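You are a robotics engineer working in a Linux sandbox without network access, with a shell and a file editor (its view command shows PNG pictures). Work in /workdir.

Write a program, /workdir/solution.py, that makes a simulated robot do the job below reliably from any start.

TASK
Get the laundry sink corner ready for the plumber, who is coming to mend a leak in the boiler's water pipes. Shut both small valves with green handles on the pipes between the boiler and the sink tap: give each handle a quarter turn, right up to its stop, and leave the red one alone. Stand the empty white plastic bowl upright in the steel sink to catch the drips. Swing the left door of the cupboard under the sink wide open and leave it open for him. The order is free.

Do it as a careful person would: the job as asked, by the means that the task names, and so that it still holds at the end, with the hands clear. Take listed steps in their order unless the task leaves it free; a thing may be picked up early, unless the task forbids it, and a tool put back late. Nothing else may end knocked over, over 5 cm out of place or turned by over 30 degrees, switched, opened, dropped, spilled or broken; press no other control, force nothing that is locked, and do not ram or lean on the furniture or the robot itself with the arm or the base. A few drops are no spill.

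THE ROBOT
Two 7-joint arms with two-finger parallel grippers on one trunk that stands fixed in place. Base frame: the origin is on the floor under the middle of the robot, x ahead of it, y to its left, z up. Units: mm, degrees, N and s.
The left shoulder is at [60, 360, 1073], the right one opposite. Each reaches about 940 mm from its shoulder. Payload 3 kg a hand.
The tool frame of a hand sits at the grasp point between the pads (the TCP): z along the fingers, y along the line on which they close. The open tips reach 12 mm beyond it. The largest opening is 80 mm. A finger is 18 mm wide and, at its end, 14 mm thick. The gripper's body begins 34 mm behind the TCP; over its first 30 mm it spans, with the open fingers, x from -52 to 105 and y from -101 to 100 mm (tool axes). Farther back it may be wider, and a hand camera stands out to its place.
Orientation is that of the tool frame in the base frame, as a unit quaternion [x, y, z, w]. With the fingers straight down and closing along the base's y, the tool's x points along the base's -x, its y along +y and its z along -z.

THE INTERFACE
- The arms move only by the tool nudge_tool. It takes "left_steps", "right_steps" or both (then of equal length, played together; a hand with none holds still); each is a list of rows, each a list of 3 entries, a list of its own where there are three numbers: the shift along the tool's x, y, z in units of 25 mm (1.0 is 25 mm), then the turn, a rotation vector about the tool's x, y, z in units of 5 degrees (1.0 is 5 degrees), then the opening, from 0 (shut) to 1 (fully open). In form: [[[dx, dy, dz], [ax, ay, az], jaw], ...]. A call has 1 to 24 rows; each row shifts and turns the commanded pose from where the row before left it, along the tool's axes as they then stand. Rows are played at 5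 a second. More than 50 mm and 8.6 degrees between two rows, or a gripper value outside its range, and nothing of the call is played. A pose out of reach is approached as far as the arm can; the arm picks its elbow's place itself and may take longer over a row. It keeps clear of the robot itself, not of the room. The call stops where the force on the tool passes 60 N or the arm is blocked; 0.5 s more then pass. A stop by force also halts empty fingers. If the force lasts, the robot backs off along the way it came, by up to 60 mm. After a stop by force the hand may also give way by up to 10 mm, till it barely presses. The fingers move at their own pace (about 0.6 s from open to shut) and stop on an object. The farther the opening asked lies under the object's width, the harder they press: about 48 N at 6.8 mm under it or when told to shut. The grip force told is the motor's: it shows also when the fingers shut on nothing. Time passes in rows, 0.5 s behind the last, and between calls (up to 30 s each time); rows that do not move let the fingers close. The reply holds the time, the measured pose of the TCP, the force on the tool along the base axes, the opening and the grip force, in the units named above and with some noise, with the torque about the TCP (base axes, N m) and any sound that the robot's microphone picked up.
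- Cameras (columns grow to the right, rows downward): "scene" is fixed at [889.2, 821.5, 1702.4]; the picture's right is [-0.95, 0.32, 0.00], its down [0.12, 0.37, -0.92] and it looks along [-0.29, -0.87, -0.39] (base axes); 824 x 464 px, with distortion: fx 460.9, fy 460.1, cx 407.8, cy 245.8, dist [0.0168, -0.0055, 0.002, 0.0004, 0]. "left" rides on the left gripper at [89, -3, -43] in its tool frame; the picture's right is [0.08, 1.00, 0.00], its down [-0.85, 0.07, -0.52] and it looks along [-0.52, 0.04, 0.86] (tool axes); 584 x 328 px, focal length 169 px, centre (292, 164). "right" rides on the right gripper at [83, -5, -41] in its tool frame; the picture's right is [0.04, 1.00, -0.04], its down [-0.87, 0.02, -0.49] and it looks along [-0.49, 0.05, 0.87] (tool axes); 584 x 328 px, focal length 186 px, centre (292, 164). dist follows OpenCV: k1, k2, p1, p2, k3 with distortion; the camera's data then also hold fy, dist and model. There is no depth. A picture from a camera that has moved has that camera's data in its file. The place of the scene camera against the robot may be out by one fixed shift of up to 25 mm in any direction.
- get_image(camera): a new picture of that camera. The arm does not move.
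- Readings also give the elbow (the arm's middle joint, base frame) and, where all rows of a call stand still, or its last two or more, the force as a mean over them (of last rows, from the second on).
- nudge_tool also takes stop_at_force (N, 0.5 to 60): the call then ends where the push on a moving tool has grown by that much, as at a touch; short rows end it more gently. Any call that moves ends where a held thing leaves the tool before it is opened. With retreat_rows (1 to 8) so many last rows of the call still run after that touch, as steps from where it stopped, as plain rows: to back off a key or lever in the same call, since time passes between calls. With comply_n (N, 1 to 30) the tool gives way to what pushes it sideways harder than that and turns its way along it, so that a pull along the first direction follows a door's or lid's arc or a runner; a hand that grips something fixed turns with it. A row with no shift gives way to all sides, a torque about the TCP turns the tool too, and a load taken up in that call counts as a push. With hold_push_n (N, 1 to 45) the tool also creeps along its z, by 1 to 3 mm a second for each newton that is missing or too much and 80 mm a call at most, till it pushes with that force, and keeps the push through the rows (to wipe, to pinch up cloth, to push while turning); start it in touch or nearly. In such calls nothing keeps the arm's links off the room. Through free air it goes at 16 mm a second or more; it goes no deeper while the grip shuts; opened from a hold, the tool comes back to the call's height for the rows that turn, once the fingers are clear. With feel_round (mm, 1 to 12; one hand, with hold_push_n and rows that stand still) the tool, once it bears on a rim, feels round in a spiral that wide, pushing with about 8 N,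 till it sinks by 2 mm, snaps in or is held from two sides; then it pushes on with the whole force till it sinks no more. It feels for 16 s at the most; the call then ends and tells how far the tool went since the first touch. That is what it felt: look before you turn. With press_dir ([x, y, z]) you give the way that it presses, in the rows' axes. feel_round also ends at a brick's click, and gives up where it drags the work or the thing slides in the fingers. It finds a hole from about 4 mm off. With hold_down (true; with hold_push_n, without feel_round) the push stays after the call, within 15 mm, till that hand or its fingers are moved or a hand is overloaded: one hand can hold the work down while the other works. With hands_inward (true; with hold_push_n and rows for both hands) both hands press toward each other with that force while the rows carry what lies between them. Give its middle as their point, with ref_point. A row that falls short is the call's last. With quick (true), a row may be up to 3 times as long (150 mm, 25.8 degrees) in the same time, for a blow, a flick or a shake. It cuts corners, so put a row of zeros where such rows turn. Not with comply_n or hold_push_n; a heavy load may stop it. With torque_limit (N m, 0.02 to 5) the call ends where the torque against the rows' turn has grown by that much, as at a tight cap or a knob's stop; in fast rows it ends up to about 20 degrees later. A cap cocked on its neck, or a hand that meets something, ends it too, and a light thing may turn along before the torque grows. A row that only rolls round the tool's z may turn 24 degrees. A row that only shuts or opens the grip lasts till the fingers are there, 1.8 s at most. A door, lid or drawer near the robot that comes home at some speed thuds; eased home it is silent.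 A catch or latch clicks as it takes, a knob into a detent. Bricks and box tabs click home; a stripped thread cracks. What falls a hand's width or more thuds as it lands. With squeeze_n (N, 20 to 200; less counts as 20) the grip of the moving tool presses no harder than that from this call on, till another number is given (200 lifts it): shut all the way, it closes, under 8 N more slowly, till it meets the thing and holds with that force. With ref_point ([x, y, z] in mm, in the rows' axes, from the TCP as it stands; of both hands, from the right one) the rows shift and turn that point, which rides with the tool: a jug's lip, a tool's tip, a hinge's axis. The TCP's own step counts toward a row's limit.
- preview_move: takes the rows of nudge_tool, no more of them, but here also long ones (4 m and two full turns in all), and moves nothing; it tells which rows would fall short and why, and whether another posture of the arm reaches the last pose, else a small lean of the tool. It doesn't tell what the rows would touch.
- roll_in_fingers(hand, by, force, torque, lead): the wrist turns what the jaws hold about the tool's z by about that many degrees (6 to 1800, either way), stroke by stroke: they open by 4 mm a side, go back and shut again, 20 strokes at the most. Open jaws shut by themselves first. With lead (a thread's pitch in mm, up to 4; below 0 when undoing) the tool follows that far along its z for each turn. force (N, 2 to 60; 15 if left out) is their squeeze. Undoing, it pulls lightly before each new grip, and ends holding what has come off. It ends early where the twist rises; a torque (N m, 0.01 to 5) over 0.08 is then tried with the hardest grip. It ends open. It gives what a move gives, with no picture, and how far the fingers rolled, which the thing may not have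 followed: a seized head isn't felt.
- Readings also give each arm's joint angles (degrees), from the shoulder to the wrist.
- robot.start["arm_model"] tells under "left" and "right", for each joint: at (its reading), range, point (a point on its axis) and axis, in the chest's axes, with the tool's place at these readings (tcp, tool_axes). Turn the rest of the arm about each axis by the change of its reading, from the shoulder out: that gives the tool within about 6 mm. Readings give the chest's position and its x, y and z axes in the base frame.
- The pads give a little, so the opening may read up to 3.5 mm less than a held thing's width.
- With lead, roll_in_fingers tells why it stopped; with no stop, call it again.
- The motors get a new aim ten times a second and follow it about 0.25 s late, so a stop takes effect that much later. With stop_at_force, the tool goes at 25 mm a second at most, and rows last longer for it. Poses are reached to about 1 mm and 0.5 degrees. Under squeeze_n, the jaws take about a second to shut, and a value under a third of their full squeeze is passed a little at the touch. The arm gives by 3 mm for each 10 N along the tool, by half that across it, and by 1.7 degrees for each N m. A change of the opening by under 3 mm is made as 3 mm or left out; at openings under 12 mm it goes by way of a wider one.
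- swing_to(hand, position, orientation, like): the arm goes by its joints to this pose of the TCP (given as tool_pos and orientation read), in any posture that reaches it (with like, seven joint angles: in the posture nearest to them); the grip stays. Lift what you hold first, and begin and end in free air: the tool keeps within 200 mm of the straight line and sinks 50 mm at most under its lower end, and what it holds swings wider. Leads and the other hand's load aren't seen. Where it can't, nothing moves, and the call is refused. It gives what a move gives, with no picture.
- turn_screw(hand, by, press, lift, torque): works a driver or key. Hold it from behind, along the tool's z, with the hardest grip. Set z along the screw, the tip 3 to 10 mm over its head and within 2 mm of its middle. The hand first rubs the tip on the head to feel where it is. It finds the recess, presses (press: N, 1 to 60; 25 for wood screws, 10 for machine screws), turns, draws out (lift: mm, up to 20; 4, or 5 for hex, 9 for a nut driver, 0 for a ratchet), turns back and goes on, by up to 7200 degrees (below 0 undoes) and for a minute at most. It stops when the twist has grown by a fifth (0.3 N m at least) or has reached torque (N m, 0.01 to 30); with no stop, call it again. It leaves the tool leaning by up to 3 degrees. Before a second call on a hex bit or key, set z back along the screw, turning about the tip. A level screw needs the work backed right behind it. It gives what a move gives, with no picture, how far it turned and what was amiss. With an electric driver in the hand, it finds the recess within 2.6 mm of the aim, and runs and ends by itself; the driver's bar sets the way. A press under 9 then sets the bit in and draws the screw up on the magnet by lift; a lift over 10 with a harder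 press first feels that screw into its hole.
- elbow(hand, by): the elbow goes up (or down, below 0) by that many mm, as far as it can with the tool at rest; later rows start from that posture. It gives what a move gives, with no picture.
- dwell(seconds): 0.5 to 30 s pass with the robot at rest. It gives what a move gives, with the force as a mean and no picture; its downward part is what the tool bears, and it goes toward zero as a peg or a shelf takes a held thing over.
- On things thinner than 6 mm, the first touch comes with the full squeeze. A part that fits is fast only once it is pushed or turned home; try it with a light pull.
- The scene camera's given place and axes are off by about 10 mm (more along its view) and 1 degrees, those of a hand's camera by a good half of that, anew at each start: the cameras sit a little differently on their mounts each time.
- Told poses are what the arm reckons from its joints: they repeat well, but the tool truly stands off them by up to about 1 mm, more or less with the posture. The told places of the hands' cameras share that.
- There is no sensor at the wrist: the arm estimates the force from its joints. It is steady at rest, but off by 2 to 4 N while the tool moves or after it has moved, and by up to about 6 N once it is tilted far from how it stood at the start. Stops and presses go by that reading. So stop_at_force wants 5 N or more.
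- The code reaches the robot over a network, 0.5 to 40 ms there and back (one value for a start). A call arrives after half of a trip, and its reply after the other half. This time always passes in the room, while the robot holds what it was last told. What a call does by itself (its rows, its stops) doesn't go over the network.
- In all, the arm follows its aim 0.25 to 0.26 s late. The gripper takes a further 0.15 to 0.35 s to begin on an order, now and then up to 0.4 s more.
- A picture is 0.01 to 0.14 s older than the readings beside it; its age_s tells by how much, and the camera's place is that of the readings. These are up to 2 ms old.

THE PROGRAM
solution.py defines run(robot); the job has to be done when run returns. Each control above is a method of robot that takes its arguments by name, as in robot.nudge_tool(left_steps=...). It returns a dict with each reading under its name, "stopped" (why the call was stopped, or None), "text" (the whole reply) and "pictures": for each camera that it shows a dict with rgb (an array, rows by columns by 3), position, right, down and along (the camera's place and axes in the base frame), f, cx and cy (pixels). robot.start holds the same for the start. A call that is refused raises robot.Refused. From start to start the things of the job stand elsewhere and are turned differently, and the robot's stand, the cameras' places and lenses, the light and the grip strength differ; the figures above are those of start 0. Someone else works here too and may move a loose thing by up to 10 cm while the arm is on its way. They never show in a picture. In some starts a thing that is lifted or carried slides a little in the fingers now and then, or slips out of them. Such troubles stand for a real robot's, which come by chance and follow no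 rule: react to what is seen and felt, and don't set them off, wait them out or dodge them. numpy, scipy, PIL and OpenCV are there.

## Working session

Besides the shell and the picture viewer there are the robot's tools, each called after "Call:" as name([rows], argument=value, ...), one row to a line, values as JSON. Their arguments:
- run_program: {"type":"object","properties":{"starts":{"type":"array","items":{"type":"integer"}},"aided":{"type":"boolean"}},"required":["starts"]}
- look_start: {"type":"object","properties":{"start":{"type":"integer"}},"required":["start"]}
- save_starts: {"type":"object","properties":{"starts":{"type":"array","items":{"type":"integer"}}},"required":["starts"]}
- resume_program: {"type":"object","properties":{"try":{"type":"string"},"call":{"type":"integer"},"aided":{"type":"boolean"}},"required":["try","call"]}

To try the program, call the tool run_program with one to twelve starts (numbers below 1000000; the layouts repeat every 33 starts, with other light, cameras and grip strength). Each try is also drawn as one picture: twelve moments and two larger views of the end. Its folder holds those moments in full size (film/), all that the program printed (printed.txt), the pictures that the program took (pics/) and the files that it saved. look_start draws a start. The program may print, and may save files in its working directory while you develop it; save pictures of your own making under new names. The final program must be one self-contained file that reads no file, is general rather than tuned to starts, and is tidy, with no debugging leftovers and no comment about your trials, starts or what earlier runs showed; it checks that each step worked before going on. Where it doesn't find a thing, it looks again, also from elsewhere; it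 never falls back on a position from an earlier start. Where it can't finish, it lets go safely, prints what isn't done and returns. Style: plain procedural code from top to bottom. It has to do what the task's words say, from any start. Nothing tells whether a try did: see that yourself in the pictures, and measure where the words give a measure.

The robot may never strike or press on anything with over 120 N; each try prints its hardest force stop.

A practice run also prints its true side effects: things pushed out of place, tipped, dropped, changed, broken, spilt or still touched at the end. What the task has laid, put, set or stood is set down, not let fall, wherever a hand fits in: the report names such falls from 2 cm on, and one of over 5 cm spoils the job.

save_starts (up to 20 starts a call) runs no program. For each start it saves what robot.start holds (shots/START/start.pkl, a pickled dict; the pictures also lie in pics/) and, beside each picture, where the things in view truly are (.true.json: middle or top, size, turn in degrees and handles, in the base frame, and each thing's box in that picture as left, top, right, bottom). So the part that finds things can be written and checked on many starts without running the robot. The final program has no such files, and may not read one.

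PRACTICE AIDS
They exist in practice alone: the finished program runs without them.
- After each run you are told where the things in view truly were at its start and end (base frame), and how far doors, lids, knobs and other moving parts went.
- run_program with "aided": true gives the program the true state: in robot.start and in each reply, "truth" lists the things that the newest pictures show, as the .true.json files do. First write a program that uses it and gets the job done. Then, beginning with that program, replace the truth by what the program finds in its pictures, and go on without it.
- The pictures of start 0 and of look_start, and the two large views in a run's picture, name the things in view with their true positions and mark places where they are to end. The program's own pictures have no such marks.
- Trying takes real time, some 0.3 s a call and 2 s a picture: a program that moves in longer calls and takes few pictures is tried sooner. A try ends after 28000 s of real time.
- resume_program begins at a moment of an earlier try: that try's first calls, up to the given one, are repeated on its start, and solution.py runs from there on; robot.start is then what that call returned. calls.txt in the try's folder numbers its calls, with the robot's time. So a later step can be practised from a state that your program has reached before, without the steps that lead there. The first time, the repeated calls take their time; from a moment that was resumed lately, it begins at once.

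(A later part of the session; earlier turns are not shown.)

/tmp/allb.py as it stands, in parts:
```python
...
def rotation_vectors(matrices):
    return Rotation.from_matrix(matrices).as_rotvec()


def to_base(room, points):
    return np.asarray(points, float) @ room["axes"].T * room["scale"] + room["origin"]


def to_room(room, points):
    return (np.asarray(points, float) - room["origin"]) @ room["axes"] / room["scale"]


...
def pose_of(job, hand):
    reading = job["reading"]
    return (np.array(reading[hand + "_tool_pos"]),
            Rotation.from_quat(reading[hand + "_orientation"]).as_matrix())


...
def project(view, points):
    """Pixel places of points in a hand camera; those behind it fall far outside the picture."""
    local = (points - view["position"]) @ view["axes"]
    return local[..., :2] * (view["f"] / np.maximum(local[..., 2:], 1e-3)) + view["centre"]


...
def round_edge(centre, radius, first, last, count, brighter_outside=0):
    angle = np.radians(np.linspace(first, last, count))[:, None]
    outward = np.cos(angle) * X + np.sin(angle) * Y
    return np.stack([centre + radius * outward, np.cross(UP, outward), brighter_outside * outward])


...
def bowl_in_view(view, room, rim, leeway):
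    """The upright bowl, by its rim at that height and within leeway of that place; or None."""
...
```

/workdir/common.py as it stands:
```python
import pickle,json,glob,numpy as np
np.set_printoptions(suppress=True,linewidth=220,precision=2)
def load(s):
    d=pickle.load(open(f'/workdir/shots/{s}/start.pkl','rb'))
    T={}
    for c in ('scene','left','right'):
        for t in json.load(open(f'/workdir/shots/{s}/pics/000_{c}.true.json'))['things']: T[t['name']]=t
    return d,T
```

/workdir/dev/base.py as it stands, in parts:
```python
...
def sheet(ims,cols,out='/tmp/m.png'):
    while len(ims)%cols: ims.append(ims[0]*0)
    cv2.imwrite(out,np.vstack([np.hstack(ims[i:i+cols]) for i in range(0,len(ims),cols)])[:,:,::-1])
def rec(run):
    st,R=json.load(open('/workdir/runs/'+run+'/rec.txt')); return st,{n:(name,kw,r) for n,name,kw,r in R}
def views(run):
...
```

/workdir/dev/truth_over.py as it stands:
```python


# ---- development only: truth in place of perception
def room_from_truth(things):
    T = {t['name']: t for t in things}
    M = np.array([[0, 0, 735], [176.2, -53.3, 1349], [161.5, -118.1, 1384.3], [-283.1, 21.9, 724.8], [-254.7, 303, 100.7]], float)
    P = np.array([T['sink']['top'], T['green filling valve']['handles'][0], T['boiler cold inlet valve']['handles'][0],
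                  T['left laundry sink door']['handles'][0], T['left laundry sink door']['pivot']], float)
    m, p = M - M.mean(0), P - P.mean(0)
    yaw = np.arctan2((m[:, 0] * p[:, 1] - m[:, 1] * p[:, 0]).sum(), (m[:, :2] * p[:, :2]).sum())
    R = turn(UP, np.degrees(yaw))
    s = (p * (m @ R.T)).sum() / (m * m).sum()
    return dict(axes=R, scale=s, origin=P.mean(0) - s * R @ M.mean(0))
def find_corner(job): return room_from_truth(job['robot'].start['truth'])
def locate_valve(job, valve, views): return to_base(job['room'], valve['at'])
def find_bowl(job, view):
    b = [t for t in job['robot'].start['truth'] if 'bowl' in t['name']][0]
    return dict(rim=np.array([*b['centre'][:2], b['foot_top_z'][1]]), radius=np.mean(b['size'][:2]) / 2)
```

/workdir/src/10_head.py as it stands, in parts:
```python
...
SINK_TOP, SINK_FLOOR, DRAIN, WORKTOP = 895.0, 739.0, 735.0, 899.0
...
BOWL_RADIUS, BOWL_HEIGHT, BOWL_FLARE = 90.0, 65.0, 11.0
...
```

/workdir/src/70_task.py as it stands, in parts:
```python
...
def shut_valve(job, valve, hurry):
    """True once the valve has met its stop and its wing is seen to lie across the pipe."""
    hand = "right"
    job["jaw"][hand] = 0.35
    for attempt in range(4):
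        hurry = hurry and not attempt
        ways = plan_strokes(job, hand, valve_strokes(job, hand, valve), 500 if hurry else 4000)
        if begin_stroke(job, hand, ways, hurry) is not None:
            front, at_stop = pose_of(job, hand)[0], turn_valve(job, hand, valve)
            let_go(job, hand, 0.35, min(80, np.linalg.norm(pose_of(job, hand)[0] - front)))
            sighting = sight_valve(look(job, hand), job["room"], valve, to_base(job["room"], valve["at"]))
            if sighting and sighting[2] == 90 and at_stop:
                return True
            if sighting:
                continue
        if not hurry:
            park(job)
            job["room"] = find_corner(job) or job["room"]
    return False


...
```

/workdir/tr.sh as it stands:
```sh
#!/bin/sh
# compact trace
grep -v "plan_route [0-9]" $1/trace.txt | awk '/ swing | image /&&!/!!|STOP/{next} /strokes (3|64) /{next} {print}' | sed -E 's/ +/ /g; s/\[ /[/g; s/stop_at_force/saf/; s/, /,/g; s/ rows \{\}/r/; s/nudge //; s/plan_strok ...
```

Call:
run_program(starts=[158,157,151,145,103,170,1010,50027])

```text
start 158: the program ran to its end; ended at 248 s after 184 calls; force stops 0; side effects: none; picture: runs/020_start158/film.png
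truly, at the start (base frame, mm): green filling valve middle [840.0, -592.0, 1245.0], turned to 90.0 degrees (shut 0.0, open 90.0); boiler cold inlet valve middle [823.0, -649.0, 1278.0], turned to 90.0 degrees (shut 0.0, open 90.0); white plastic bowl middle [546.0, -39.0, 860.0], turned 49.0 degrees; sink top [681.0, -527.0, 679.0], turned 175.0 degrees; left laundry sink door middle [466.0, -378.0, 446.0], turned to 0.0 degrees (shut 0.0, open 105.0)
truly, at the end (base frame, mm): green filling valve middle [840.0, -592.0, 1245.0], turned to -0.0 degrees (shut 0.0, open 90.0); boiler cold inlet valve middle [823.0, -649.0, 1278.0], turned to -0.0 degrees (shut 0.0, open 90.0); white plastic bowl middle [679.0, -517.0, 713.0], turned 51.0 degrees; sink top [681.0, -527.0, 679.0], turned 175.0 degrees; left laundry sink door middle [326.0, -189.0, 446.0], turned to 102.9 degrees (shut 0.0, open 105.0)
truly, parts that move: green filling valve turns from 0 (shut) to 90 (open) degrees: 90 at the start, -0 to 90 on the way, -0 at the end; boiler cold inlet valve turns from 0 (shut) to 90 (open) degrees: 90 at the start, 0 to 90 on the way, -0 at the end; left laundry sink door turns from 0 (shut) to 105 (open) degrees: 0 at the start, 0 to 102.9 on the way, 102.9 at the end; heating flow valve turns from 0 (shut) to 90 (open) degrees: 90 at the start, 90 to 90 on the way, 90 at the end; swan neck spout turns from -40 (shut) to 40 (open) degrees: 0 at the start, 0 to 0 on the way, 0 at the end; wall soap dispenser lid turns from 0 (shut) to 70 (open) degrees: -0 at the start, -0 to -0 on the way, -0 at the end; hot tap turns from 0 (shut) to 80 (open) degrees: 0 at the start, 0 to 0 on the way, 0 at the end; soap dispenser button slides from 0 (shut) to 9 (open)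 mm: -0 at the start, -0 to -0 on the way, -0 at the end
31 swing !!POSTURE  
108 nudg !!SHORT time: 152.2

start 157: the program ran to its end; ended at 172 s after 110 calls; force stops 0; side effects: none; picture: runs/020_start157/film.png
truly, at the start (base frame, mm): green filling valve middle [876.0, -210.0, 1327.0], turned to 90.0 degrees (shut 0.0, open 90.0); boiler cold inlet valve middle [861.0, -271.0, 1362.0], turned to 90.0 degrees (shut 0.0, open 90.0); white plastic bowl middle [523.0, 454.0, 919.0], turned 102.0 degrees; sink top [704.0, -149.0, 727.0], turned 178.0 degrees; left laundry sink door middle [469.0, -2.0, 480.0], turned to 0.0 degrees (shut 0.0, open 105.0)
truly, at the end (base frame, mm): green filling valve middle [876.0, -210.0, 1327.0], turned to 0.0 degrees (shut 0.0, open 90.0); boiler cold inlet valve middle [861.0, -271.0, 1362.0], turned to -0.0 degrees (shut 0.0, open 90.0); white plastic bowl middle [702.0, -144.0, 764.0], turned 103.0 degrees; sink top [704.0, -149.0, 727.0], turned 178.0 degrees; left laundry sink door middle [316.0, 107.0, 480.0], turned to 72.4 degrees (shut 0.0, open 105.0); laundry light switch middle [134.0, -630.0, 1236.0], turned to 10.0 degrees (shut 0.0, open 10.0); pantry light switch middle [134.0, -630.0, 1157.0], turned to 10.0 degrees (shut 0.0, open 10.0)
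truly, parts that move: green filling valve turns from 0 (shut) to 90 (open) degrees: 90 at the start, -0 to 90 on the way, 0 at the end; boiler cold inlet valve turns from 0 (shut) to 90 (open) degrees: 90 at the start, -0 to 90 on the way, -0 at the end; left laundry sink door turns from 0 (shut) to 105 (open) degrees: 0 at the start, 0 to 72.9 on the way, 72.4 at the end; heating flow valve turns from 0 (shut) to 90 (open) degrees: 90 at the start, 90 to 90 on the way, 90 at the end; swan neck spout turns from -40 (shut) to 40 (open) degrees: 0 at the start, 0 to 0 on the way, 0 at the end; wall soap dispenser lid turns from 0 (shut) to 70 (open) degrees: -0 at the start, -0 to -0 on the way, -0 at the end; hot tap turns from 0 (shut) to 80 (open) degrees: 0 at the start, 0 to 0 on the way, 0 at the end; soap dispenser button slides from 0 (shut) to 10 (open) mm: -0 at the start, -0 to -0 on the way, -0 at the end
90 nudge !!STOP stopped in row 21 (right hand): the force on the tool changed by as much as was asked; the commanded pose now lies on the row's li

start 151: the program ran to its end; ended at 209 s after 144 calls; force stops 0; side effects: none; picture: runs/020_start151/film.png
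truly, at the start (base frame, mm): green filling valve middle [620.0, -690.0, 1355.0], turned to 90.0 degrees (shut 0.0, open 90.0); boiler cold inlet valve middle [568.0, -729.0, 1391.0], turned to 90.0 degrees (shut 0.0, open 90.0); white plastic bowl middle [770.0, -4.0, 935.0], turned -177.0 degrees; sink top [522.0, -531.0, 739.0], turned 139.0 degrees; left laundry sink door middle [430.0, -262.0, 486.0], turned to 0.0 degrees (shut 0.0, open 105.0)
truly, at the end (base frame, mm): green filling valve middle [620.0, -690.0, 1355.0], turned to 0.0 degrees (shut 0.0, open 90.0); boiler cold inlet valve middle [568.0, -729.0, 1391.0], turned to -0.0 degrees (shut 0.0, open 90.0); white plastic bowl middle [530.0, -535.0, 775.0], turned 175.0 degrees; sink top [522.0, -531.0, 739.0], turned 139.0 degrees; left laundry sink door middle [429.0, -6.0, 486.0], turned to 103.2 degrees (shut 0.0, open 105.0); boiler cord middle [375.0, -829.0, 1310.0]
truly, parts that move: green filling valve turns from 0 (shut) to 90 (open) degrees: 90 at the start, -0 to 90 on the way, 0 at the end; boiler cold inlet valve turns from 0 (shut) to 90 (open) degrees: 90 at the start, -0 to 90 on the way, -0 at the end; left laundry sink door turns from 0 (shut) to 105 (open) degrees: 0 at the start, 0 to 103.2 on the way, 103.2 at the end; heating flow valve turns from 0 (shut) to 90 (open) degrees: 90 at the start, 90 to 90 on the way, 90 at the end; swan neck spout turns from -40 (shut) to 40 (open) degrees: 0 at the start, 0 to 0 on the way, 0 at the end; wall soap dispenser lid turns from 0 (shut) to 70 (open) degrees: -0 at the start, -0 to -0 on the way, -0 at the end; hot tap turns from 0 (shut) to 80 (open) degrees: 0 at the start, 0 to 0 on the way, 0 at the end; soap dispenser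 button slides from 0 (shut) to 10 (open) mm: -0 at the start, -0 to -0 on the way, -0 at the end
121 swin !!POSTURE

start 145: the program ran to its end; ended at 165 s after 103 calls; force stops 0; side effects: none; picture: runs/020_start145/film.png
truly, at the start (base frame, mm): green filling valve middle [930.0, -246.0, 1385.0], turned to 90.0 degrees (shut 0.0, open 90.0); boiler cold inlet valve middle [910.0, -308.0, 1421.0], turned to 90.0 degrees (shut 0.0, open 90.0); white plastic bowl middle [678.0, 345.0, 958.0], turned -56.0 degrees; sink top [754.0, -172.0, 758.0], turned 174.0 degrees; left laundry sink door middle [518.0, -5.0, 501.0], turned to 0.0 degrees (shut 0.0, open 105.0)
truly, at the end (base frame, mm): green filling valve middle [930.0, -246.0, 1385.0], turned to -0.0 degrees (shut 0.0, open 90.0); boiler cold inlet valve middle [910.0, -308.0, 1421.0], turned to -0.0 degrees (shut 0.0, open 90.0); white plastic bowl middle [750.0, -177.0, 796.0], turned -62.0 degrees; sink top [754.0, -172.0, 758.0], turned 174.0 degrees; left laundry sink door middle [363.0, 194.0, 501.0], turned to 99.2 degrees (shut 0.0, open 105.0); pantry light switch middle [131.0, -640.0, 1207.0], turned to 10.0 degrees (shut 0.0, open 10.0)
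truly, parts that move: green filling valve turns from 0 (shut) to 90 (open) degrees: 90 at the start, -0 to 90 on the way, -0 at the end; boiler cold inlet valve turns from 0 (shut) to 90 (open) degrees: 90 at the start, -0 to 90 on the way, -0 at the end; left laundry sink door turns from 0 (shut) to 105 (open) degrees: 0 at the start, 0 to 99.2 on the way, 99.2 at the end; heating flow valve turns from 0 (shut) to 90 (open) degrees: 90 at the start, 90 to 90 on the way, 90 at the end; swan neck spout turns from -40 (shut) to 40 (open) degrees: 0 at the start, 0 to 0 on the way, 0 at the end; wall soap dispenser lid turns from 0 (shut) to 70 (open) degrees: -0 at the start, -0 to -0 on the way, -0 at the end; hot tap turns from 0 (shut) to 80 (open) degrees: 0 at the start, 0 to 0 on the way, 0 at the end; cold tap turns from 0 (shut) to 80 (open) degrees: 0 at the start, 0 to 0 on the way, 0 at the end
37 swing !!POSTURE

start 103: the program ran to its end; ended at 171 s after 108 calls; force stops 0; side effects: none; picture: runs/020_start103/film.png
truly, at the start (base frame, mm): green filling valve middle [619.0, -664.0, 1347.0], turned to 90.0 degrees (shut 0.0, open 90.0); boiler cold inlet valve middle [569.0, -706.0, 1382.0], turned to 90.0 degrees (shut 0.0, open 90.0); white plastic bowl middle [848.0, 103.0, 928.0], turned -157.0 degrees; sink top [513.0, -510.0, 730.0], turned 142.0 degrees; left laundry sink door middle [406.0, -246.0, 477.0], turned to 0.0 degrees (shut 0.0, open 105.0)
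truly, at the end (base frame, mm): green filling valve middle [619.0, -664.0, 1347.0], turned to 0.1 degrees (shut 0.0, open 90.0); boiler cold inlet valve middle [569.0, -706.0, 1382.0], turned to 0.0 degrees (shut 0.0, open 90.0); white plastic bowl middle [520.0, -519.0, 768.0], turned -163.0 degrees; sink top [513.0, -510.0, 730.0], turned 142.0 degrees; left laundry sink door middle [388.0, 7.0, 477.0], turned to 101.3 degrees (shut 0.0, open 105.0); boiler cord middle [382.0, -815.0, 1302.0]
truly, parts that move: green filling valve turns from 0 (shut) to 90 (open) degrees: 90 at the start, 0.1 to 90 on the way, 0.1 at the end; boiler cold inlet valve turns from 0 (shut) to 90 (open) degrees: 90 at the start, 0 to 90 on the way, 0 at the end; left laundry sink door turns from 0 (shut) to 105 (open) degrees: 0 at the start, 0 to 101.3 on the way, 101.3 at the end; heating flow valve turns from 0 (shut) to 90 (open) degrees: 90 at the start, 90 to 90 on the way, 90 at the end; swan neck spout turns from -40 (shut) to 40 (open) degrees: 0 at the start, 0 to 0 on the way, 0 at the end; wall soap dispenser lid turns from 0 (shut) to 70 (open) degrees: -0 at the start, -0 to -0 on the way, -0 at the end; hot tap turns from 0 (shut) to 80 (open) degrees: 0 at the start, 0 to 0 on the way, 0 at the end; soap dispenser button slides from 0 (shut) to 10 (open) mm: -0 at the start, -0 to -0 on the way, -0 at the end

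start 170: the program ran to its end; ended at 166 s after 102 calls; force stops 0; side effects: none; picture: runs/020_start170/film.png
truly, at the start (base frame, mm): green filling valve middle [907.0, -194.0, 1363.0], turned to 90.0 degrees (shut 0.0, open 90.0); boiler cold inlet valve middle [889.0, -256.0, 1399.0], turned to 90.0 degrees (shut 0.0, open 90.0); white plastic bowl middle [618.0, 450.0, 942.0], turned -116.0 degrees; sink top [731.0, -125.0, 744.0], turned 176.0 degrees; left laundry sink door middle [494.0, 34.0, 489.0], turned to 0.0 degrees (shut 0.0, open 105.0)
truly, at the end (base frame, mm): green filling valve middle [907.0, -194.0, 1363.0], turned to -0.0 degrees (shut 0.0, open 90.0); boiler cold inlet valve middle [889.0, -256.0, 1399.0], turned to -0.0 degrees (shut 0.0, open 90.0); white plastic bowl middle [728.0, -118.0, 782.0], turned -114.0 degrees; sink top [731.0, -125.0, 744.0], turned 176.0 degrees; left laundry sink door middle [337.0, 236.0, 489.0], turned to 101.9 degrees (shut 0.0, open 105.0); laundry light switch middle [127.0, -602.0, 1269.0], turned to 10.0 degrees (shut 0.0, open 10.0); pantry light switch middle [127.0, -602.0, 1188.0], turned to 10.0 degrees (shut 0.0, open 10.0)
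truly, parts that move: green filling valve turns from 0 (shut) to 90 (open) degrees: 90 at the start, -0 to 90 on the way, -0 at the end; boiler cold inlet valve turns from 0 (shut) to 90 (open) degrees: 90 at the start, -0 to 90 on the way, -0 at the end; left laundry sink door turns from 0 (shut) to 105 (open) degrees: 0 at the start, 0 to 101.9 on the way, 101.9 at the end; heating flow valve turns from 0 (shut) to 90 (open) degrees: 90 at the start, 90 to 90 on the way, 90 at the end; swan neck spout turns from -40 (shut) to 40 (open) degrees: 0 at the start, 0 to 0 on the way, 0 at the end; wall soap dispenser lid turns from 0 (shut) to 70 (open) degrees: -0 at the start, -0 to -0 on the way, -0 at the end; hot tap turns from 0 (shut) to 80 (open) degrees: 0 at the start, 0 to 0 on the way, 0 at the end; soap dispenser button slides from 0 (shut) to 10 (open) mm: -0 at the start, -0 to -0 on the way, -0 at the end
82 swing !!POSTURE

start 1010: the program ran to its end; ended at 233 s after 156 calls; force stops 0; side effects: none; picture: runs/020_start1010/film.png
truly, at the start (base frame, mm): green filling valve middle [910.0, -537.0, 1260.0], turned to 90.0 degrees (shut 0.0, open 90.0); boiler cold inlet valve middle [902.0, -596.0, 1293.0], turned to 90.0 degrees (shut 0.0, open 90.0); white plastic bowl middle [581.0, 101.0, 872.0], turned -140.0 degrees; sink top [742.0, -498.0, 691.0], turned -176.0 degrees; left laundry sink door middle [505.0, -384.0, 457.0], turned to 0.0 degrees (shut 0.0, open 105.0)
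truly, at the end (base frame, mm): green filling valve middle [910.0, -537.0, 1260.0], turned to -0.0 degrees (shut 0.0, open 90.0); boiler cold inlet valve middle [902.0, -596.0, 1293.0], turned to 0.0 degrees (shut 0.0, open 90.0); white plastic bowl middle [739.0, -489.0, 724.0], turned -133.0 degrees; sink top [742.0, -498.0, 691.0], turned -176.0 degrees; left laundry sink door middle [336.0, -221.0, 457.0], turned to 102.3 degrees (shut 0.0, open 105.0)
truly, parts that move: green filling valve turns from 0 (shut) to 90 (open) degrees: 90 at the start, 0 to 90 on the way, -0 at the end; boiler cold inlet valve turns from 0 (shut) to 90 (open) degrees: 90 at the start, -0 to 90 on the way, 0 at the end; left laundry sink door turns from 0 (shut) to 105 (open) degrees: 0 at the start, 0 to 102.3 on the way, 102.3 at the end; heating flow valve turns from 0 (shut) to 90 (open) degrees: 90 at the start, 90 to 90 on the way, 90 at the end; swan neck spout turns from -40 (shut) to 40 (open) degrees: 0 at the start, 0 to 0 on the way, 0 at the end; wall soap dispenser lid turns from 0 (shut) to 70 (open) degrees: -0 at the start, -0 to -0 on the way, -0 at the end; hot tap turns from 0 (shut) to 80 (open) degrees: 0 at the start, 0 to 0 on the way, 0 at the end; soap dispenser button slides from 0 (shut) to 9 (open) mm: -0 at the start, -0 to -0 on the way, -0 at the end

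start 50027: the program ran to its end; ended at 163 s after 102 calls; force stops 0; side effects: none; picture: runs/020_start50027/film.png
truly, at the start (base frame, mm): green filling valve middle [618.0, -758.0, 1426.0], turned to 90.0 degrees (shut 0.0, open 90.0); boiler cold inlet valve middle [563.0, -798.0, 1464.0], turned to 90.0 degrees (shut 0.0, open 90.0); white plastic bowl middle [750.0, -111.0, 988.0], turned -106.0 degrees; sink top [520.0, -589.0, 781.0], turned 137.0 degrees; left laundry sink door middle [429.0, -306.0, 516.0], turned to 0.0 degrees (shut 0.0, open 105.0)
truly, at the end (base frame, mm): green filling valve middle [618.0, -758.0, 1426.0], turned to -0.0 degrees (shut 0.0, open 90.0); boiler cold inlet valve middle [563.0, -798.0, 1464.0], turned to -0.0 degrees (shut 0.0, open 90.0); white plastic bowl middle [514.0, -583.0, 821.0], turned -101.0 degrees; sink top [520.0, -589.0, 781.0], turned 137.0 degrees; left laundry sink door middle [425.0, -45.0, 516.0], turned to 99.2 degrees (shut 0.0, open 105.0)
truly, parts that move: green filling valve turns from 0 (shut) to 90 (open) degrees: 90 at the start, -0 to 90 on the way, -0 at the end; boiler cold inlet valve turns from 0 (shut) to 90 (open) degrees: 90 at the start, -0 to 90 on the way, -0 at the end; left laundry sink door turns from 0 (shut) to 105 (open) degrees: 0 at the start, 0 to 99.2 on the way, 99.2 at the end; heating flow valve turns from 0 (shut) to 90 (open) degrees: 90 at the start, 90 to 90 on the way, 90 at the end; swan neck spout turns from -40 (shut) to 40 (open) degrees: 0 at the start, 0 to 0 on the way, 0 at the end; wall soap dispenser lid turns from 0 (shut) to 70 (open) degrees: -0 at the start, -0 to -0 on the way, -0 at the end; hot tap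 turns from 0 (shut) to 80 (open) degrees: 0 at the start, 0 to 0 on the way, 0 at the end; soap dispenser button slides from 0 (shut) to 11 (open) mm: -0 at the start, -0 to -0 on the way, -0 at the end
```

```bash
cd /workdir && for d in runs/018_* runs/020_*; do echo -n "${d##*start} t1 $(grep torque_limit $d/trace.txt | head -1 | awk '{print $5}') tq $(grep -c torque_limit $d/trace.txt) bowl $(grep bowl_in $d/trace.txt | awk '{printf "%s ",$4}') sink $(grep sink_in $d/trace.txt | awk '{printf "%s ",$4}') H $(grep handle_in $d/trace.txt | awk '{printf "%s ",$4}') ref $(grep -c REFUSED $d/trace.txt) D $(grep door_in $d/trace.txt | tail -1 | awk '{print $4,$6,$8}')"; echo; done; grep -h -B1 POSTURE runs/018_*/trace.txt runs/020_*/trace.txt | sed -E 's/ +/ /g; s/F \[.*dq/dq/' | cut -c1-110
```

```text
100 t1 10.9 tq 3 bowl 0.79 0.83 0.46 0.83 0.58 0.75  sink 0.72  H 0.70 0.68  ref 0 D 101.0 100.1 0.69
109 t1 11.2 tq 3 bowl 0.80 0.82 0.76 0.69  sink 0.69  H 0.67 0.68  ref 0 D 98.5 100.2 0.68
110 t1 11.4 tq 2 bowl 0.51 0.70 0.61 0.65  sink 0.71  H 0.66 0.68  ref 3 D 100.0 100.0 0.67
114 t1 11.0 tq 2 bowl 0.82 0.77 0.69 0.58  sink 0.72  H 0.65 0.65  ref 0 D 99.2 100.0 0.70
123 t1 11.1 tq 4 bowl 0.74 0.81 0.75 0.72  sink 0.77  H 0.64 0.62  ref 0 D 100.2 99.7 0.69
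124 t1 11.2 tq 2 bowl 0.62 0.78 0.71 0.60  sink 0.72  H 0.61 0.61  ref 0 D 71.2 73.0 0.70
125 t1 13.2 tq 2 bowl 0.81 0.77 0.71 0.71  sink 0.69  H 0.65 0.65  ref 6 D 99.8 100.0 0.80
130 t1 11.0 tq 2 bowl 0.85 0.81 0.64 0.76  sink 0.75  H 0.64 0.61  ref 0 D 101.5 100.0 0.76
1010 t1 12.5 tq 2 bowl 0.52 0.76 0.82 0.70 0.72  sink 0.72  H 0.60 0.63  ref 0 D 101.0 100.2 0.64
103 t1 11.1 tq 3 bowl 0.53 0.78 0.64 0.78  sink 0.78  H 0.67 0.66  ref 0 D 102.0 100.1 0.73
145 t1 11.7 tq 2 bowl 0.81 0.79 0.71 0.57  sink 0.72  H 0.85 0.83  ref 0 D 98.8 99.9 0.71
151 t1 9.6 tq 8 bowl 0.88 0.80 0.75 0.65  sink 0.72  H 0.68 0.61  ref 0 D 102.8 100.1 0.79
157 t1 11.6 tq 2 bowl 0.63 0.77 0.75 0.57  sink 0.74  H 0.59 0.58  ref 0 D 71.5 73.0 0.78
158 t1 12.3 tq 2 bowl 0.81 0.65 0.78 0.86 0.69 0.78  sink 0.71  H 0.71 0.70  ref 15 D 103.0 99.9 0.67
170 t1 11.3 tq 2 bowl 0.75 0.75 0.68 0.64  sink 0.72  H 0.71 0.67  ref 0 D 100.5 100.1 0.82
50027 t1 11.2 tq 2 bowl 0.79 0.76 0.50 0.70  sink 0.63  H 0.65 0.67  ref 0 D 99.8 100.2 0.72
72 swing right t 98.2 q [ 21 37 -30 145 -84 98 -99] dq 0 
73 swing right t 99.6 q [ 3 46 -22 154 -114 113 -118] dq 24 !!POSTURE 
--
 > plan_route 1 cpu 0.00
31 swing right t 34.0 q [ 15 -44 -43 121 -87 34 -7] dq 20 !!POSTURE 
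--
 > plan_route 1 cpu 0.00
37 swing left t 44.9 q [ 57 -44 -44 108 -24 99 -31] dq 22 !!POSTURE 
--
120 swing left t 164.0 q [ 43 -33 -13 120 -46 99 -23] dq 3 
121 swing left t 165.5 q [ 29 -48 -17 111 -14 115 -56] dq 29 !!POSTURE 
--
 > plan_route 2 cpu 0.01
31 swing right t 37.0 q [ -85 29 72 95 -123 6 23] dq 46 !!POSTURE 
--
81 swing left t 119.8 q [ 60 -36 -15 118 -46 110 -17] dq 2 
82 swing left t 121.5 q [ 32 -48 -18 110 -15 116 -34] dq 26 !!POSTURE 
```

```bash
cd /workdir && f(){ ./tr.sh runs/$1 220 | sed -E 's/q \[[^]]*\] //; s/,move [0-9]+,\[.*\]\)//; s/ cpu.*//; s/the torque grew.*//' | cut -c1-130; }; echo == 100; f 018_start100 | sed -n '/bowl_in/,/door_in/p' | head -24; echo == 158; f 020_start158 | sed -n '/bowl_in/,/door_in/p' | head -22; echo == 1010; f 020_start1010 | sed -n '/bowl_in/,/door_in/p' | head -8; echo == 151;  f 020_start151 | grep -E "torque|sight|200" | head -24
```

```text
== 100
 > bowl_in_view sup 0.79
 > right strokes 480 ways 446 best (0.28,288,cost 0.00
 > left strokes 480 ways 0 best []
 > bowl_in_view sup 0.83
51 right t 65.4 F [0 0 -1] Tz -0.11 gap 48.1 2 rows {saf: 10} 
 > bowl_in_view sup 0.46
53 right t 66.3 F [0 0 -1] Tz -0.09 gap 48.1 1r 
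54 right t 67.2 F [1 0 -2] Tz 0.06 gap 48.1 2r 
 > right strokes 480 ways 519 best (0.32,310,cost 0.00
 > left strokes 480 ways 0 best []
 > bowl_in_view sup 0.83
66 right t 85.7 F [0 -1 0] Tz -0.31 gap 48.1 2 rows {saf: 10} 
 > bowl_in_view sup 0.58
68 right t 88.3 F [0 0 0] Tz -0.26 gap 48.1 2 rows {saf: 10} 
69 right t 89.6 F [0 1 0] Tz -0.10 gap 2.9 1 rows {squeeze_n: 200} 
70 right t 90.8 F [0 0 -3] Tz -0.06 gap 2.9 3r 
71 right t 96.1 F [0 1 -3] Tz -0.07 gap 2.9 24r 
72 right t 99.2 F [-1 0 -2] Tz 0.01 gap 2.9 13r 
73 right t 107.4 F [0 -1 0] Tz -0.22 gap 2.9 21 rows {saf: 6} STOP row 20 the force on the tool changed 
74 right t 108.7 F [0 0 0] Tz -0.25 gap 40.0 1r 
75 right t 110.5 F [0 1 -1] Tz -0.02 gap 40.0 6r 
 > bowl_in_view sup 0.75
 > door_in_views seen None felt 0.0 sup 0.06
== 158
 > bowl_in_view sup 0.81
 > right strokes 480 ways 731 best (0.23,308,cost 0.00
 > left strokes 480 ways 0 best []
 > bowl_in_view sup 0.65
54 right t 66.8 F [0 0 0] Tz -0.10 gap 48.1 1r 
55 right t 67.6 F [0 0 0] Tz -0.11 gap 48.1 1r 
 > right strokes 480 ways 731 best (0.23,308,cost 0.00
 > left strokes 480 ways 0 best []
 > bowl_in_view sup 0.78
65 right t 79.9 F [0 0 0] Tz 0.07 gap 48.1 1r 
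66 right t 80.7 F [0 0 0] Tz 0.08 gap 48.1 1r 
 > right strokes 480 ways 620 best (0.23,308,cost 0.00
 > left strokes 480 ways 0 best []
 > bowl_in_view sup 0.86
77 right t 98.2 F [0 -1 1] Tz -0.06 gap 48.1 2 rows {saf: 10} 
 > bowl_in_view sup 0.69
79 right t 100.8 F [0 0 0] Tz -0.03 gap 48.1 3 rows {saf: 10} 
80 right t 102.1 F [0 0 0] Tz -0.03 gap 4.0 1 rows {squeeze_n: 200} 
81 right t 103.3 F [0 0 -1] Tz -0.07 gap 4.0 3r 
82 right t 109.4 F [0 0 0] Tz -0.11 gap 4.0 24r 
83 right t 110.7 F [0 0 -1] Tz 0.04 gap 4.0 4r 
84 right t 118.2 F [0 0 0] Tz 0.16 gap 4.0 20 rows {saf: 6} STOP row 19 the force on the tool changed 
== 1010
 > bowl_in_view sup 0.52
 > right strokes 480 ways 1027 best (0.24,328,cost 0.00
 > left strokes 480 ways 0 best []
 > bowl_in_view sup 0.76
57 right t 71.2 F [0 0 0] Tz -0.09 gap 48.0 1r 
58 right t 71.9 F [0 0 0] Tz -0.09 gap 48.0 1r 
 > right strokes 480 ways 1018 best (0.23,328,cost 0.00
 > left strokes 480 ways 0 best []
== 151
 > sight_valve turned 0
 > sight_valve turned 0
8 right t 8.3 F [-10 3 -1] Tz -0.23 gap 13.0 4 rows {squeeze_n: 200} 
9 right t 9.6 F [0 0 -1] Tz 0.31 gap 13.0 12 rows {torque_limit: 0.4} STOP row 4 
10 right t 10.6 F [-1 1 -1] Tz 0.47 gap 13.0 12 rows {torque_limit: 0.6} STOP row 3 
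11 right t 11.6 F [0 0 -1] Tz 0.31 gap 13.0 12 rows {torque_limit: 0.8} STOP row 3 
 > sight_valve turned 90
 > sight_valve turned 90
 > sight_valve turned 90
24 right t 27.3 F [-3 0 0] Tz -0.75 gap 13.0 1 rows {squeeze_n: 200} 
25 right t 29.4 F [0 1 0] Tz 0.20 gap 13.0 12 rows {torque_limit: 0.4} STOP row 9 
 > sight_valve turned 90
 > sight_valve turned 0
 > sight_valve turned 0
38 right t 42.6 F [-2 2 1] Tz -0.12 gap 13.0 4 rows {squeeze_n: 200} 
39 right t 43.9 F [-3 1 0] Tz 0.40 gap 13.0 12 rows {torque_limit: 0.4} STOP row 4 
40 right t 44.9 F [-2 1 -1] Tz 0.38 gap 13.0 12 rows {torque_limit: 0.6} STOP row 3 
41 right t 45.9 F [-3 1 -1] Tz 0.50 gap 13.0 12 rows {torque_limit: 0.8} STOP row 3 
 > sight_valve turned 90
 > sight_valve turned 90
 > sight_valve turned 90
54 right t 60.7 F [-1 0 2] Tz -0.80 gap 13.0 1 rows {squeeze_n: 200} 
55 right t 63.0 F [-1 1 -1] Tz 0.00 gap 13.0 12 rows {torque_limit: 0.4} STOP row 10 
 > sight_valve turned 90
```

```bash
cd /workdir && cat > dev/bv.py <<'E'
exec(open('dev/base.py').read())
ims=[]
for run,cnt in [a.split(':') for a in sys.argv[1:]]:
    V=views(run); L=open('runs/'+run+'/trace.txt').read().split('\n'); ns=[int(L[i-1].split()[0]) for i,l in enumerate(L) if 'bowl_in' in l]
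    b=None
    for n in ns[:int(cnt)]:
        v=V[n]; room=v['room']
        b2=bowl_in_view(v,room,b['rim'],120) if b else bowl_in_view(v,room,to_base(room,(-170,560,WORKTOP+BOWL_HEIGHT)),200)
        im=v['rgb'].copy(); b=b2
        if b:
            for p in project(v,round_edge(b['rim'],b['radius'],0,350,36)[0]): cv2.circle(im,tuple(np.int32(np.clip(p,-999,999))),1,(255,0,0),-1)
            print(run,n,to_room(room,b['rim']).round(),round(b['radius']/room['scale'],1))
        ims.append(cv2.resize(im,None,fx=.8,fy=.8,interpolation=cv2.INTER_AREA))
sheet(ims,3)
E
python3 dev/bv.py 018_start100:4 020_start158:4 020_start1010:3
```

```text
Traceback (most recent call last):
  File "/workdir/dev/bv.py", line 7, in <module>
    v=V[n]; room=v['room']
      ~^^^
KeyError: 45
```

View /tmp/m.png

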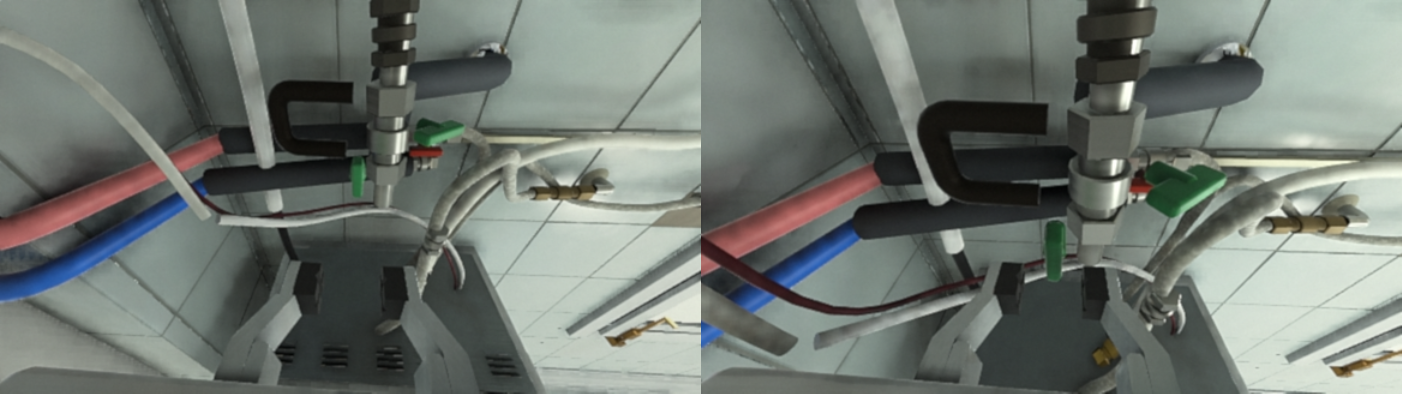

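```bash
cd /workdir && sed -i "s/ns=\[int(L\[i-1\].split()\[0\]) for/ns=[int([m for m in L[:i] if ' image ' in m][-1].split()[0]) for/" dev/bv.py && python3 dev/bv.py 018_start100:4 020_start158:4 020_start1010:3
```

```text
018_start100 42 [-179.  629.  964.] 92.2
018_start100 50 [-180.  627.  964.] 89.6
018_start100 52 [-129.  616.  964.] 86.2
018_start100 65 [-125.  618.  964.] 90.4
020_start158 45 [-198.  508.  964.] 89.8
020_start158 53 [-162.  480.  964.] 90.0
020_start158 64 [-137.  463.  964.] 88.8
020_start158 76 [-135.  464.  964.] 89.4
020_start1010 48 [-152.  629.  964.] 76.1
020_start1010 56 [-129.  643.  964.] 85.0
020_start1010 68 [-129.  643.  964.] 84.8
```

View /tmp/m.png

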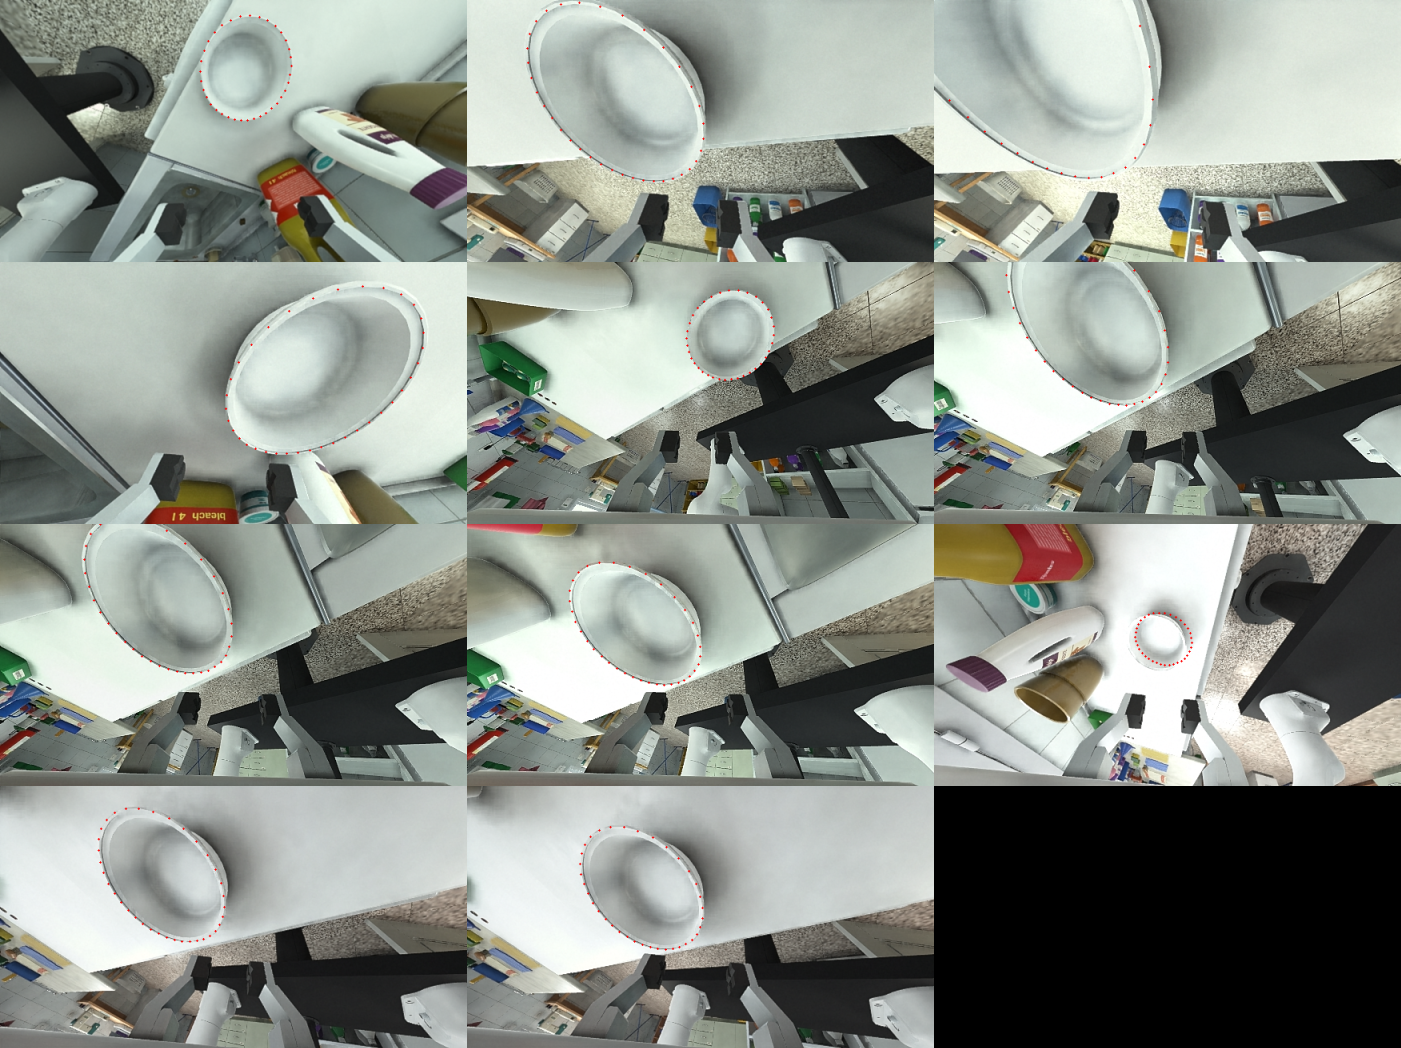

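```bash
cd /workdir && sed -n '/door_in/,$p' runs/020_start158/trace.txt | grep -v "plan_route [0-9]\| image " | awk '/ swing /&&!/!!|STOP/{c++; last=$0; next} {if(c)print "("c" swings)"; c=0; print}' | sed -E 's/ +/ /g; s/\[ /[/g; s/ cpu.*//; s/F \[.*gap/gap/; s/plan_strokes //' | cut -c1-175 | uniq | head -60; python3 - <<'E'
exec(open('/workdir/dev/base.py').read())
st,R=rec('020_start151')
for a,ns in ((2,(8,9,10,11)),(32,(38,39,40,41))):
    A=pose_of({'reading':R[a][2]},'right')[1]
    print([round(np.degrees(rotation_vectors(A.T@pose_of({'reading':R[n][2]},'right')[1])[2]),1) for n in ns],R[ns[0]][2]['right_gripper_force'])
E
```

```text
 > door_in_views seen None felt 0.0 sup 0.09
 > right strokes 160 ways 47 best ('1.21', 113, 'cost 0.74', 'move 148', [32, 43, -19, 155, -136, 62, -183])
 > left strokes 160 ways 0 best []
(8 swings)
 > handle_in_views sup 0.71
103 nudge right t 141.8 q [31 47 -22 151 -139 60 -182] gap 35.9 2 rows {'stop_at_force': 12} 
 > handle_in_views sup 0.70
105 nudge right t 144.3 q [29 50 -23 147 -142 59 -181] gap 35.7 1 rows {'stop_at_force': 12} 
106 nudge right t 146.3 q [29 50 -23 147 -143 59 -180] gap 18.1 1 rows {'squeeze_n': 20} 
107 nudge right t 150.4 q [30 47 -13 153 -113 57 -182] gap 17.5 18 rows {'squeeze_n': 200} 
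108 nudge right t 152.2 q [30 47 -13 153 -113 57 -180] gap 36.3 1 rows {} !!SHORT time: 152.2 
109 nudge right t 153.1 q [33 44 -10 155 -108 58 -182] gap 36.3 2 rows {} 
 > right strokes 3 ways 486 best ('0.41', 1, 'cost 0.00', 'move 127', [-3, -44, -4, 111, -3, 112, -54])
(8 swings)
 > door_in_views seen None felt 21.0 sup 0.14
 > right strokes 324 ways 7 best ('2.67', 155, 'cost 0.17', 'move 147', [23, 15, -47, 142, -150, -20, -112])
 > left strokes 324 ways 0 best []
 > right strokes 324 ways 398 best ('1.05', 313, 'cost 0.00', 'move 105', [52, -20, -94, 163, -108, 14, -33])
 > left strokes 324 ways 0 best []
(4 swings)
123 swing_to right !REFUSED it found no way there; nothing moved [52. -20. -94. 163. -108. 14. -33.]
(1 swings)
124 swing_to right !REFUSED it found no way there; nothing moved [52. -20. -94. 163. -108. 14. -33.]
(1 swings)
125 swing_to right !REFUSED it found no way there; nothing moved [52. -20. -94. 163. -108. 14. -33.]
(2 swings)
127 swing_to right !REFUSED it found no way there; nothing moved [50. -17. -89. 162. -88. 16. -92.]
127 swing_to right !REFUSED it found no way there; nothing moved [50. -17. -89. 162. -90. 15. -83.]
127 swing_to right !REFUSED it found no way there; nothing moved [50. -16. -89. 162. -91. 15. -78.]
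127 swing_to right !REFUSED it found no way there; nothing moved [50. -17. -90. 162. -96. 15. -52.]
127 swing_to right !REFUSED it found no way there; nothing moved [50. -17. -89. 162. -94. 15. -61.]
(1 swings)
128 swing_to right !REFUSED it found no way there; nothing moved [50. -15. -89. 162. -94. 14. -60.]
128 swing_to right !REFUSED it found no way there; nothing moved [50. -16. -90. 162. -97. 14. -87.]
128 swing_to right !REFUSED it found no way there; nothing moved [50. -15. -89. 162. -95. 14. -77.]
128 swing_to right !REFUSED it found no way there; nothing moved [50. -15. -89. 162. -94. 14. -71.]
128 swing_to right !REFUSED it found no way there; nothing moved [50. -16. -89. 162. -96. 14. -89.]
128 swing_to right !REFUSED it found no way there; nothing moved [50. -16. -89. 162. -94. 14. -78.]
128 swing_to right !REFUSED it found no way there; nothing moved [50. -15. -89. 162. -94. 14. -72.]
(9 swings)
138 nudge right t 192.1 q [-91 -38 95 166 107 27 24] gap 0.0 1 rows {} 
139 nudge right t 193.0 q [-100 -42 104 162 114 30 19] gap 0.0 2 rows {} 
140 nudge right t 195.9 q [-108 -48 113 158 122 34 15] gap 0.0 12 rows {'stop_at_force': 10} 
141 nudge right t 200.3 q [-97 -33 113 169 109 23 36] gap 0.0 8 rows {'stop_at_force': 15} 
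142 nudge right t 201.8 q [-102 14 106 168 112 -23 13] gap 0.0 3 rows {} 
 > right strokes 3 ways 535 best ('0.47', 1, 'cost 0.00', 'move 139', [-57, -49, 19, 110, 16, 116, -85])
(7 swings)
 > door_in_views seen 41.0 felt 37.9 sup 0.47
 > right strokes 324 ways 7 best ('1.89', 80, 'cost 0.35', 'move 177', [-93, -17, 92, 156, -163, -9, -92])
 > left strokes 324 ways 889 best ('0.70', 84, 'cost 0.35', 'move 123', [43, 65, 43, 69, -63, 50, -63])
(6 swings)
158 nudge left t 224.2 q [44 64 41 69 -61 49 -64] gap 0.0 1 rows {} 
159 nudge left t 225.2 q [46 68 40 65 -62 48 -65] gap 0.0 2 rows {} 
160 nudge left t 228.1 q [49 74 39 57 -61 48 -68] gap 0.0 12 rows {'stop_at_force': 10} 
161 nudge left t 238.2 q [12 54 51 120 -71 23 -115] gap 0.0 21 rows {'stop_at_force': 15} 
162 nudge left t 239.3 q [2 49 60 126 -65 26 -119] gap 0.0 3 rows {} 
 > left strokes 3 ways 780 best ('0.32', 1, 'cost 0.00', 'move 92', [-15, -44, 2, 111, 1, 112, -89])
(5 swings)
 > door_in_views seen 103.0 felt 99.9 sup 0.67
[np.float64(85.3), np.float64(91.8), np.float64(92.7), np.float64(94.1)] 66.3
[np.float64(85.7), np.float64(91.2), np.float64(92.3), np.float64(94.0)] 66.2
```

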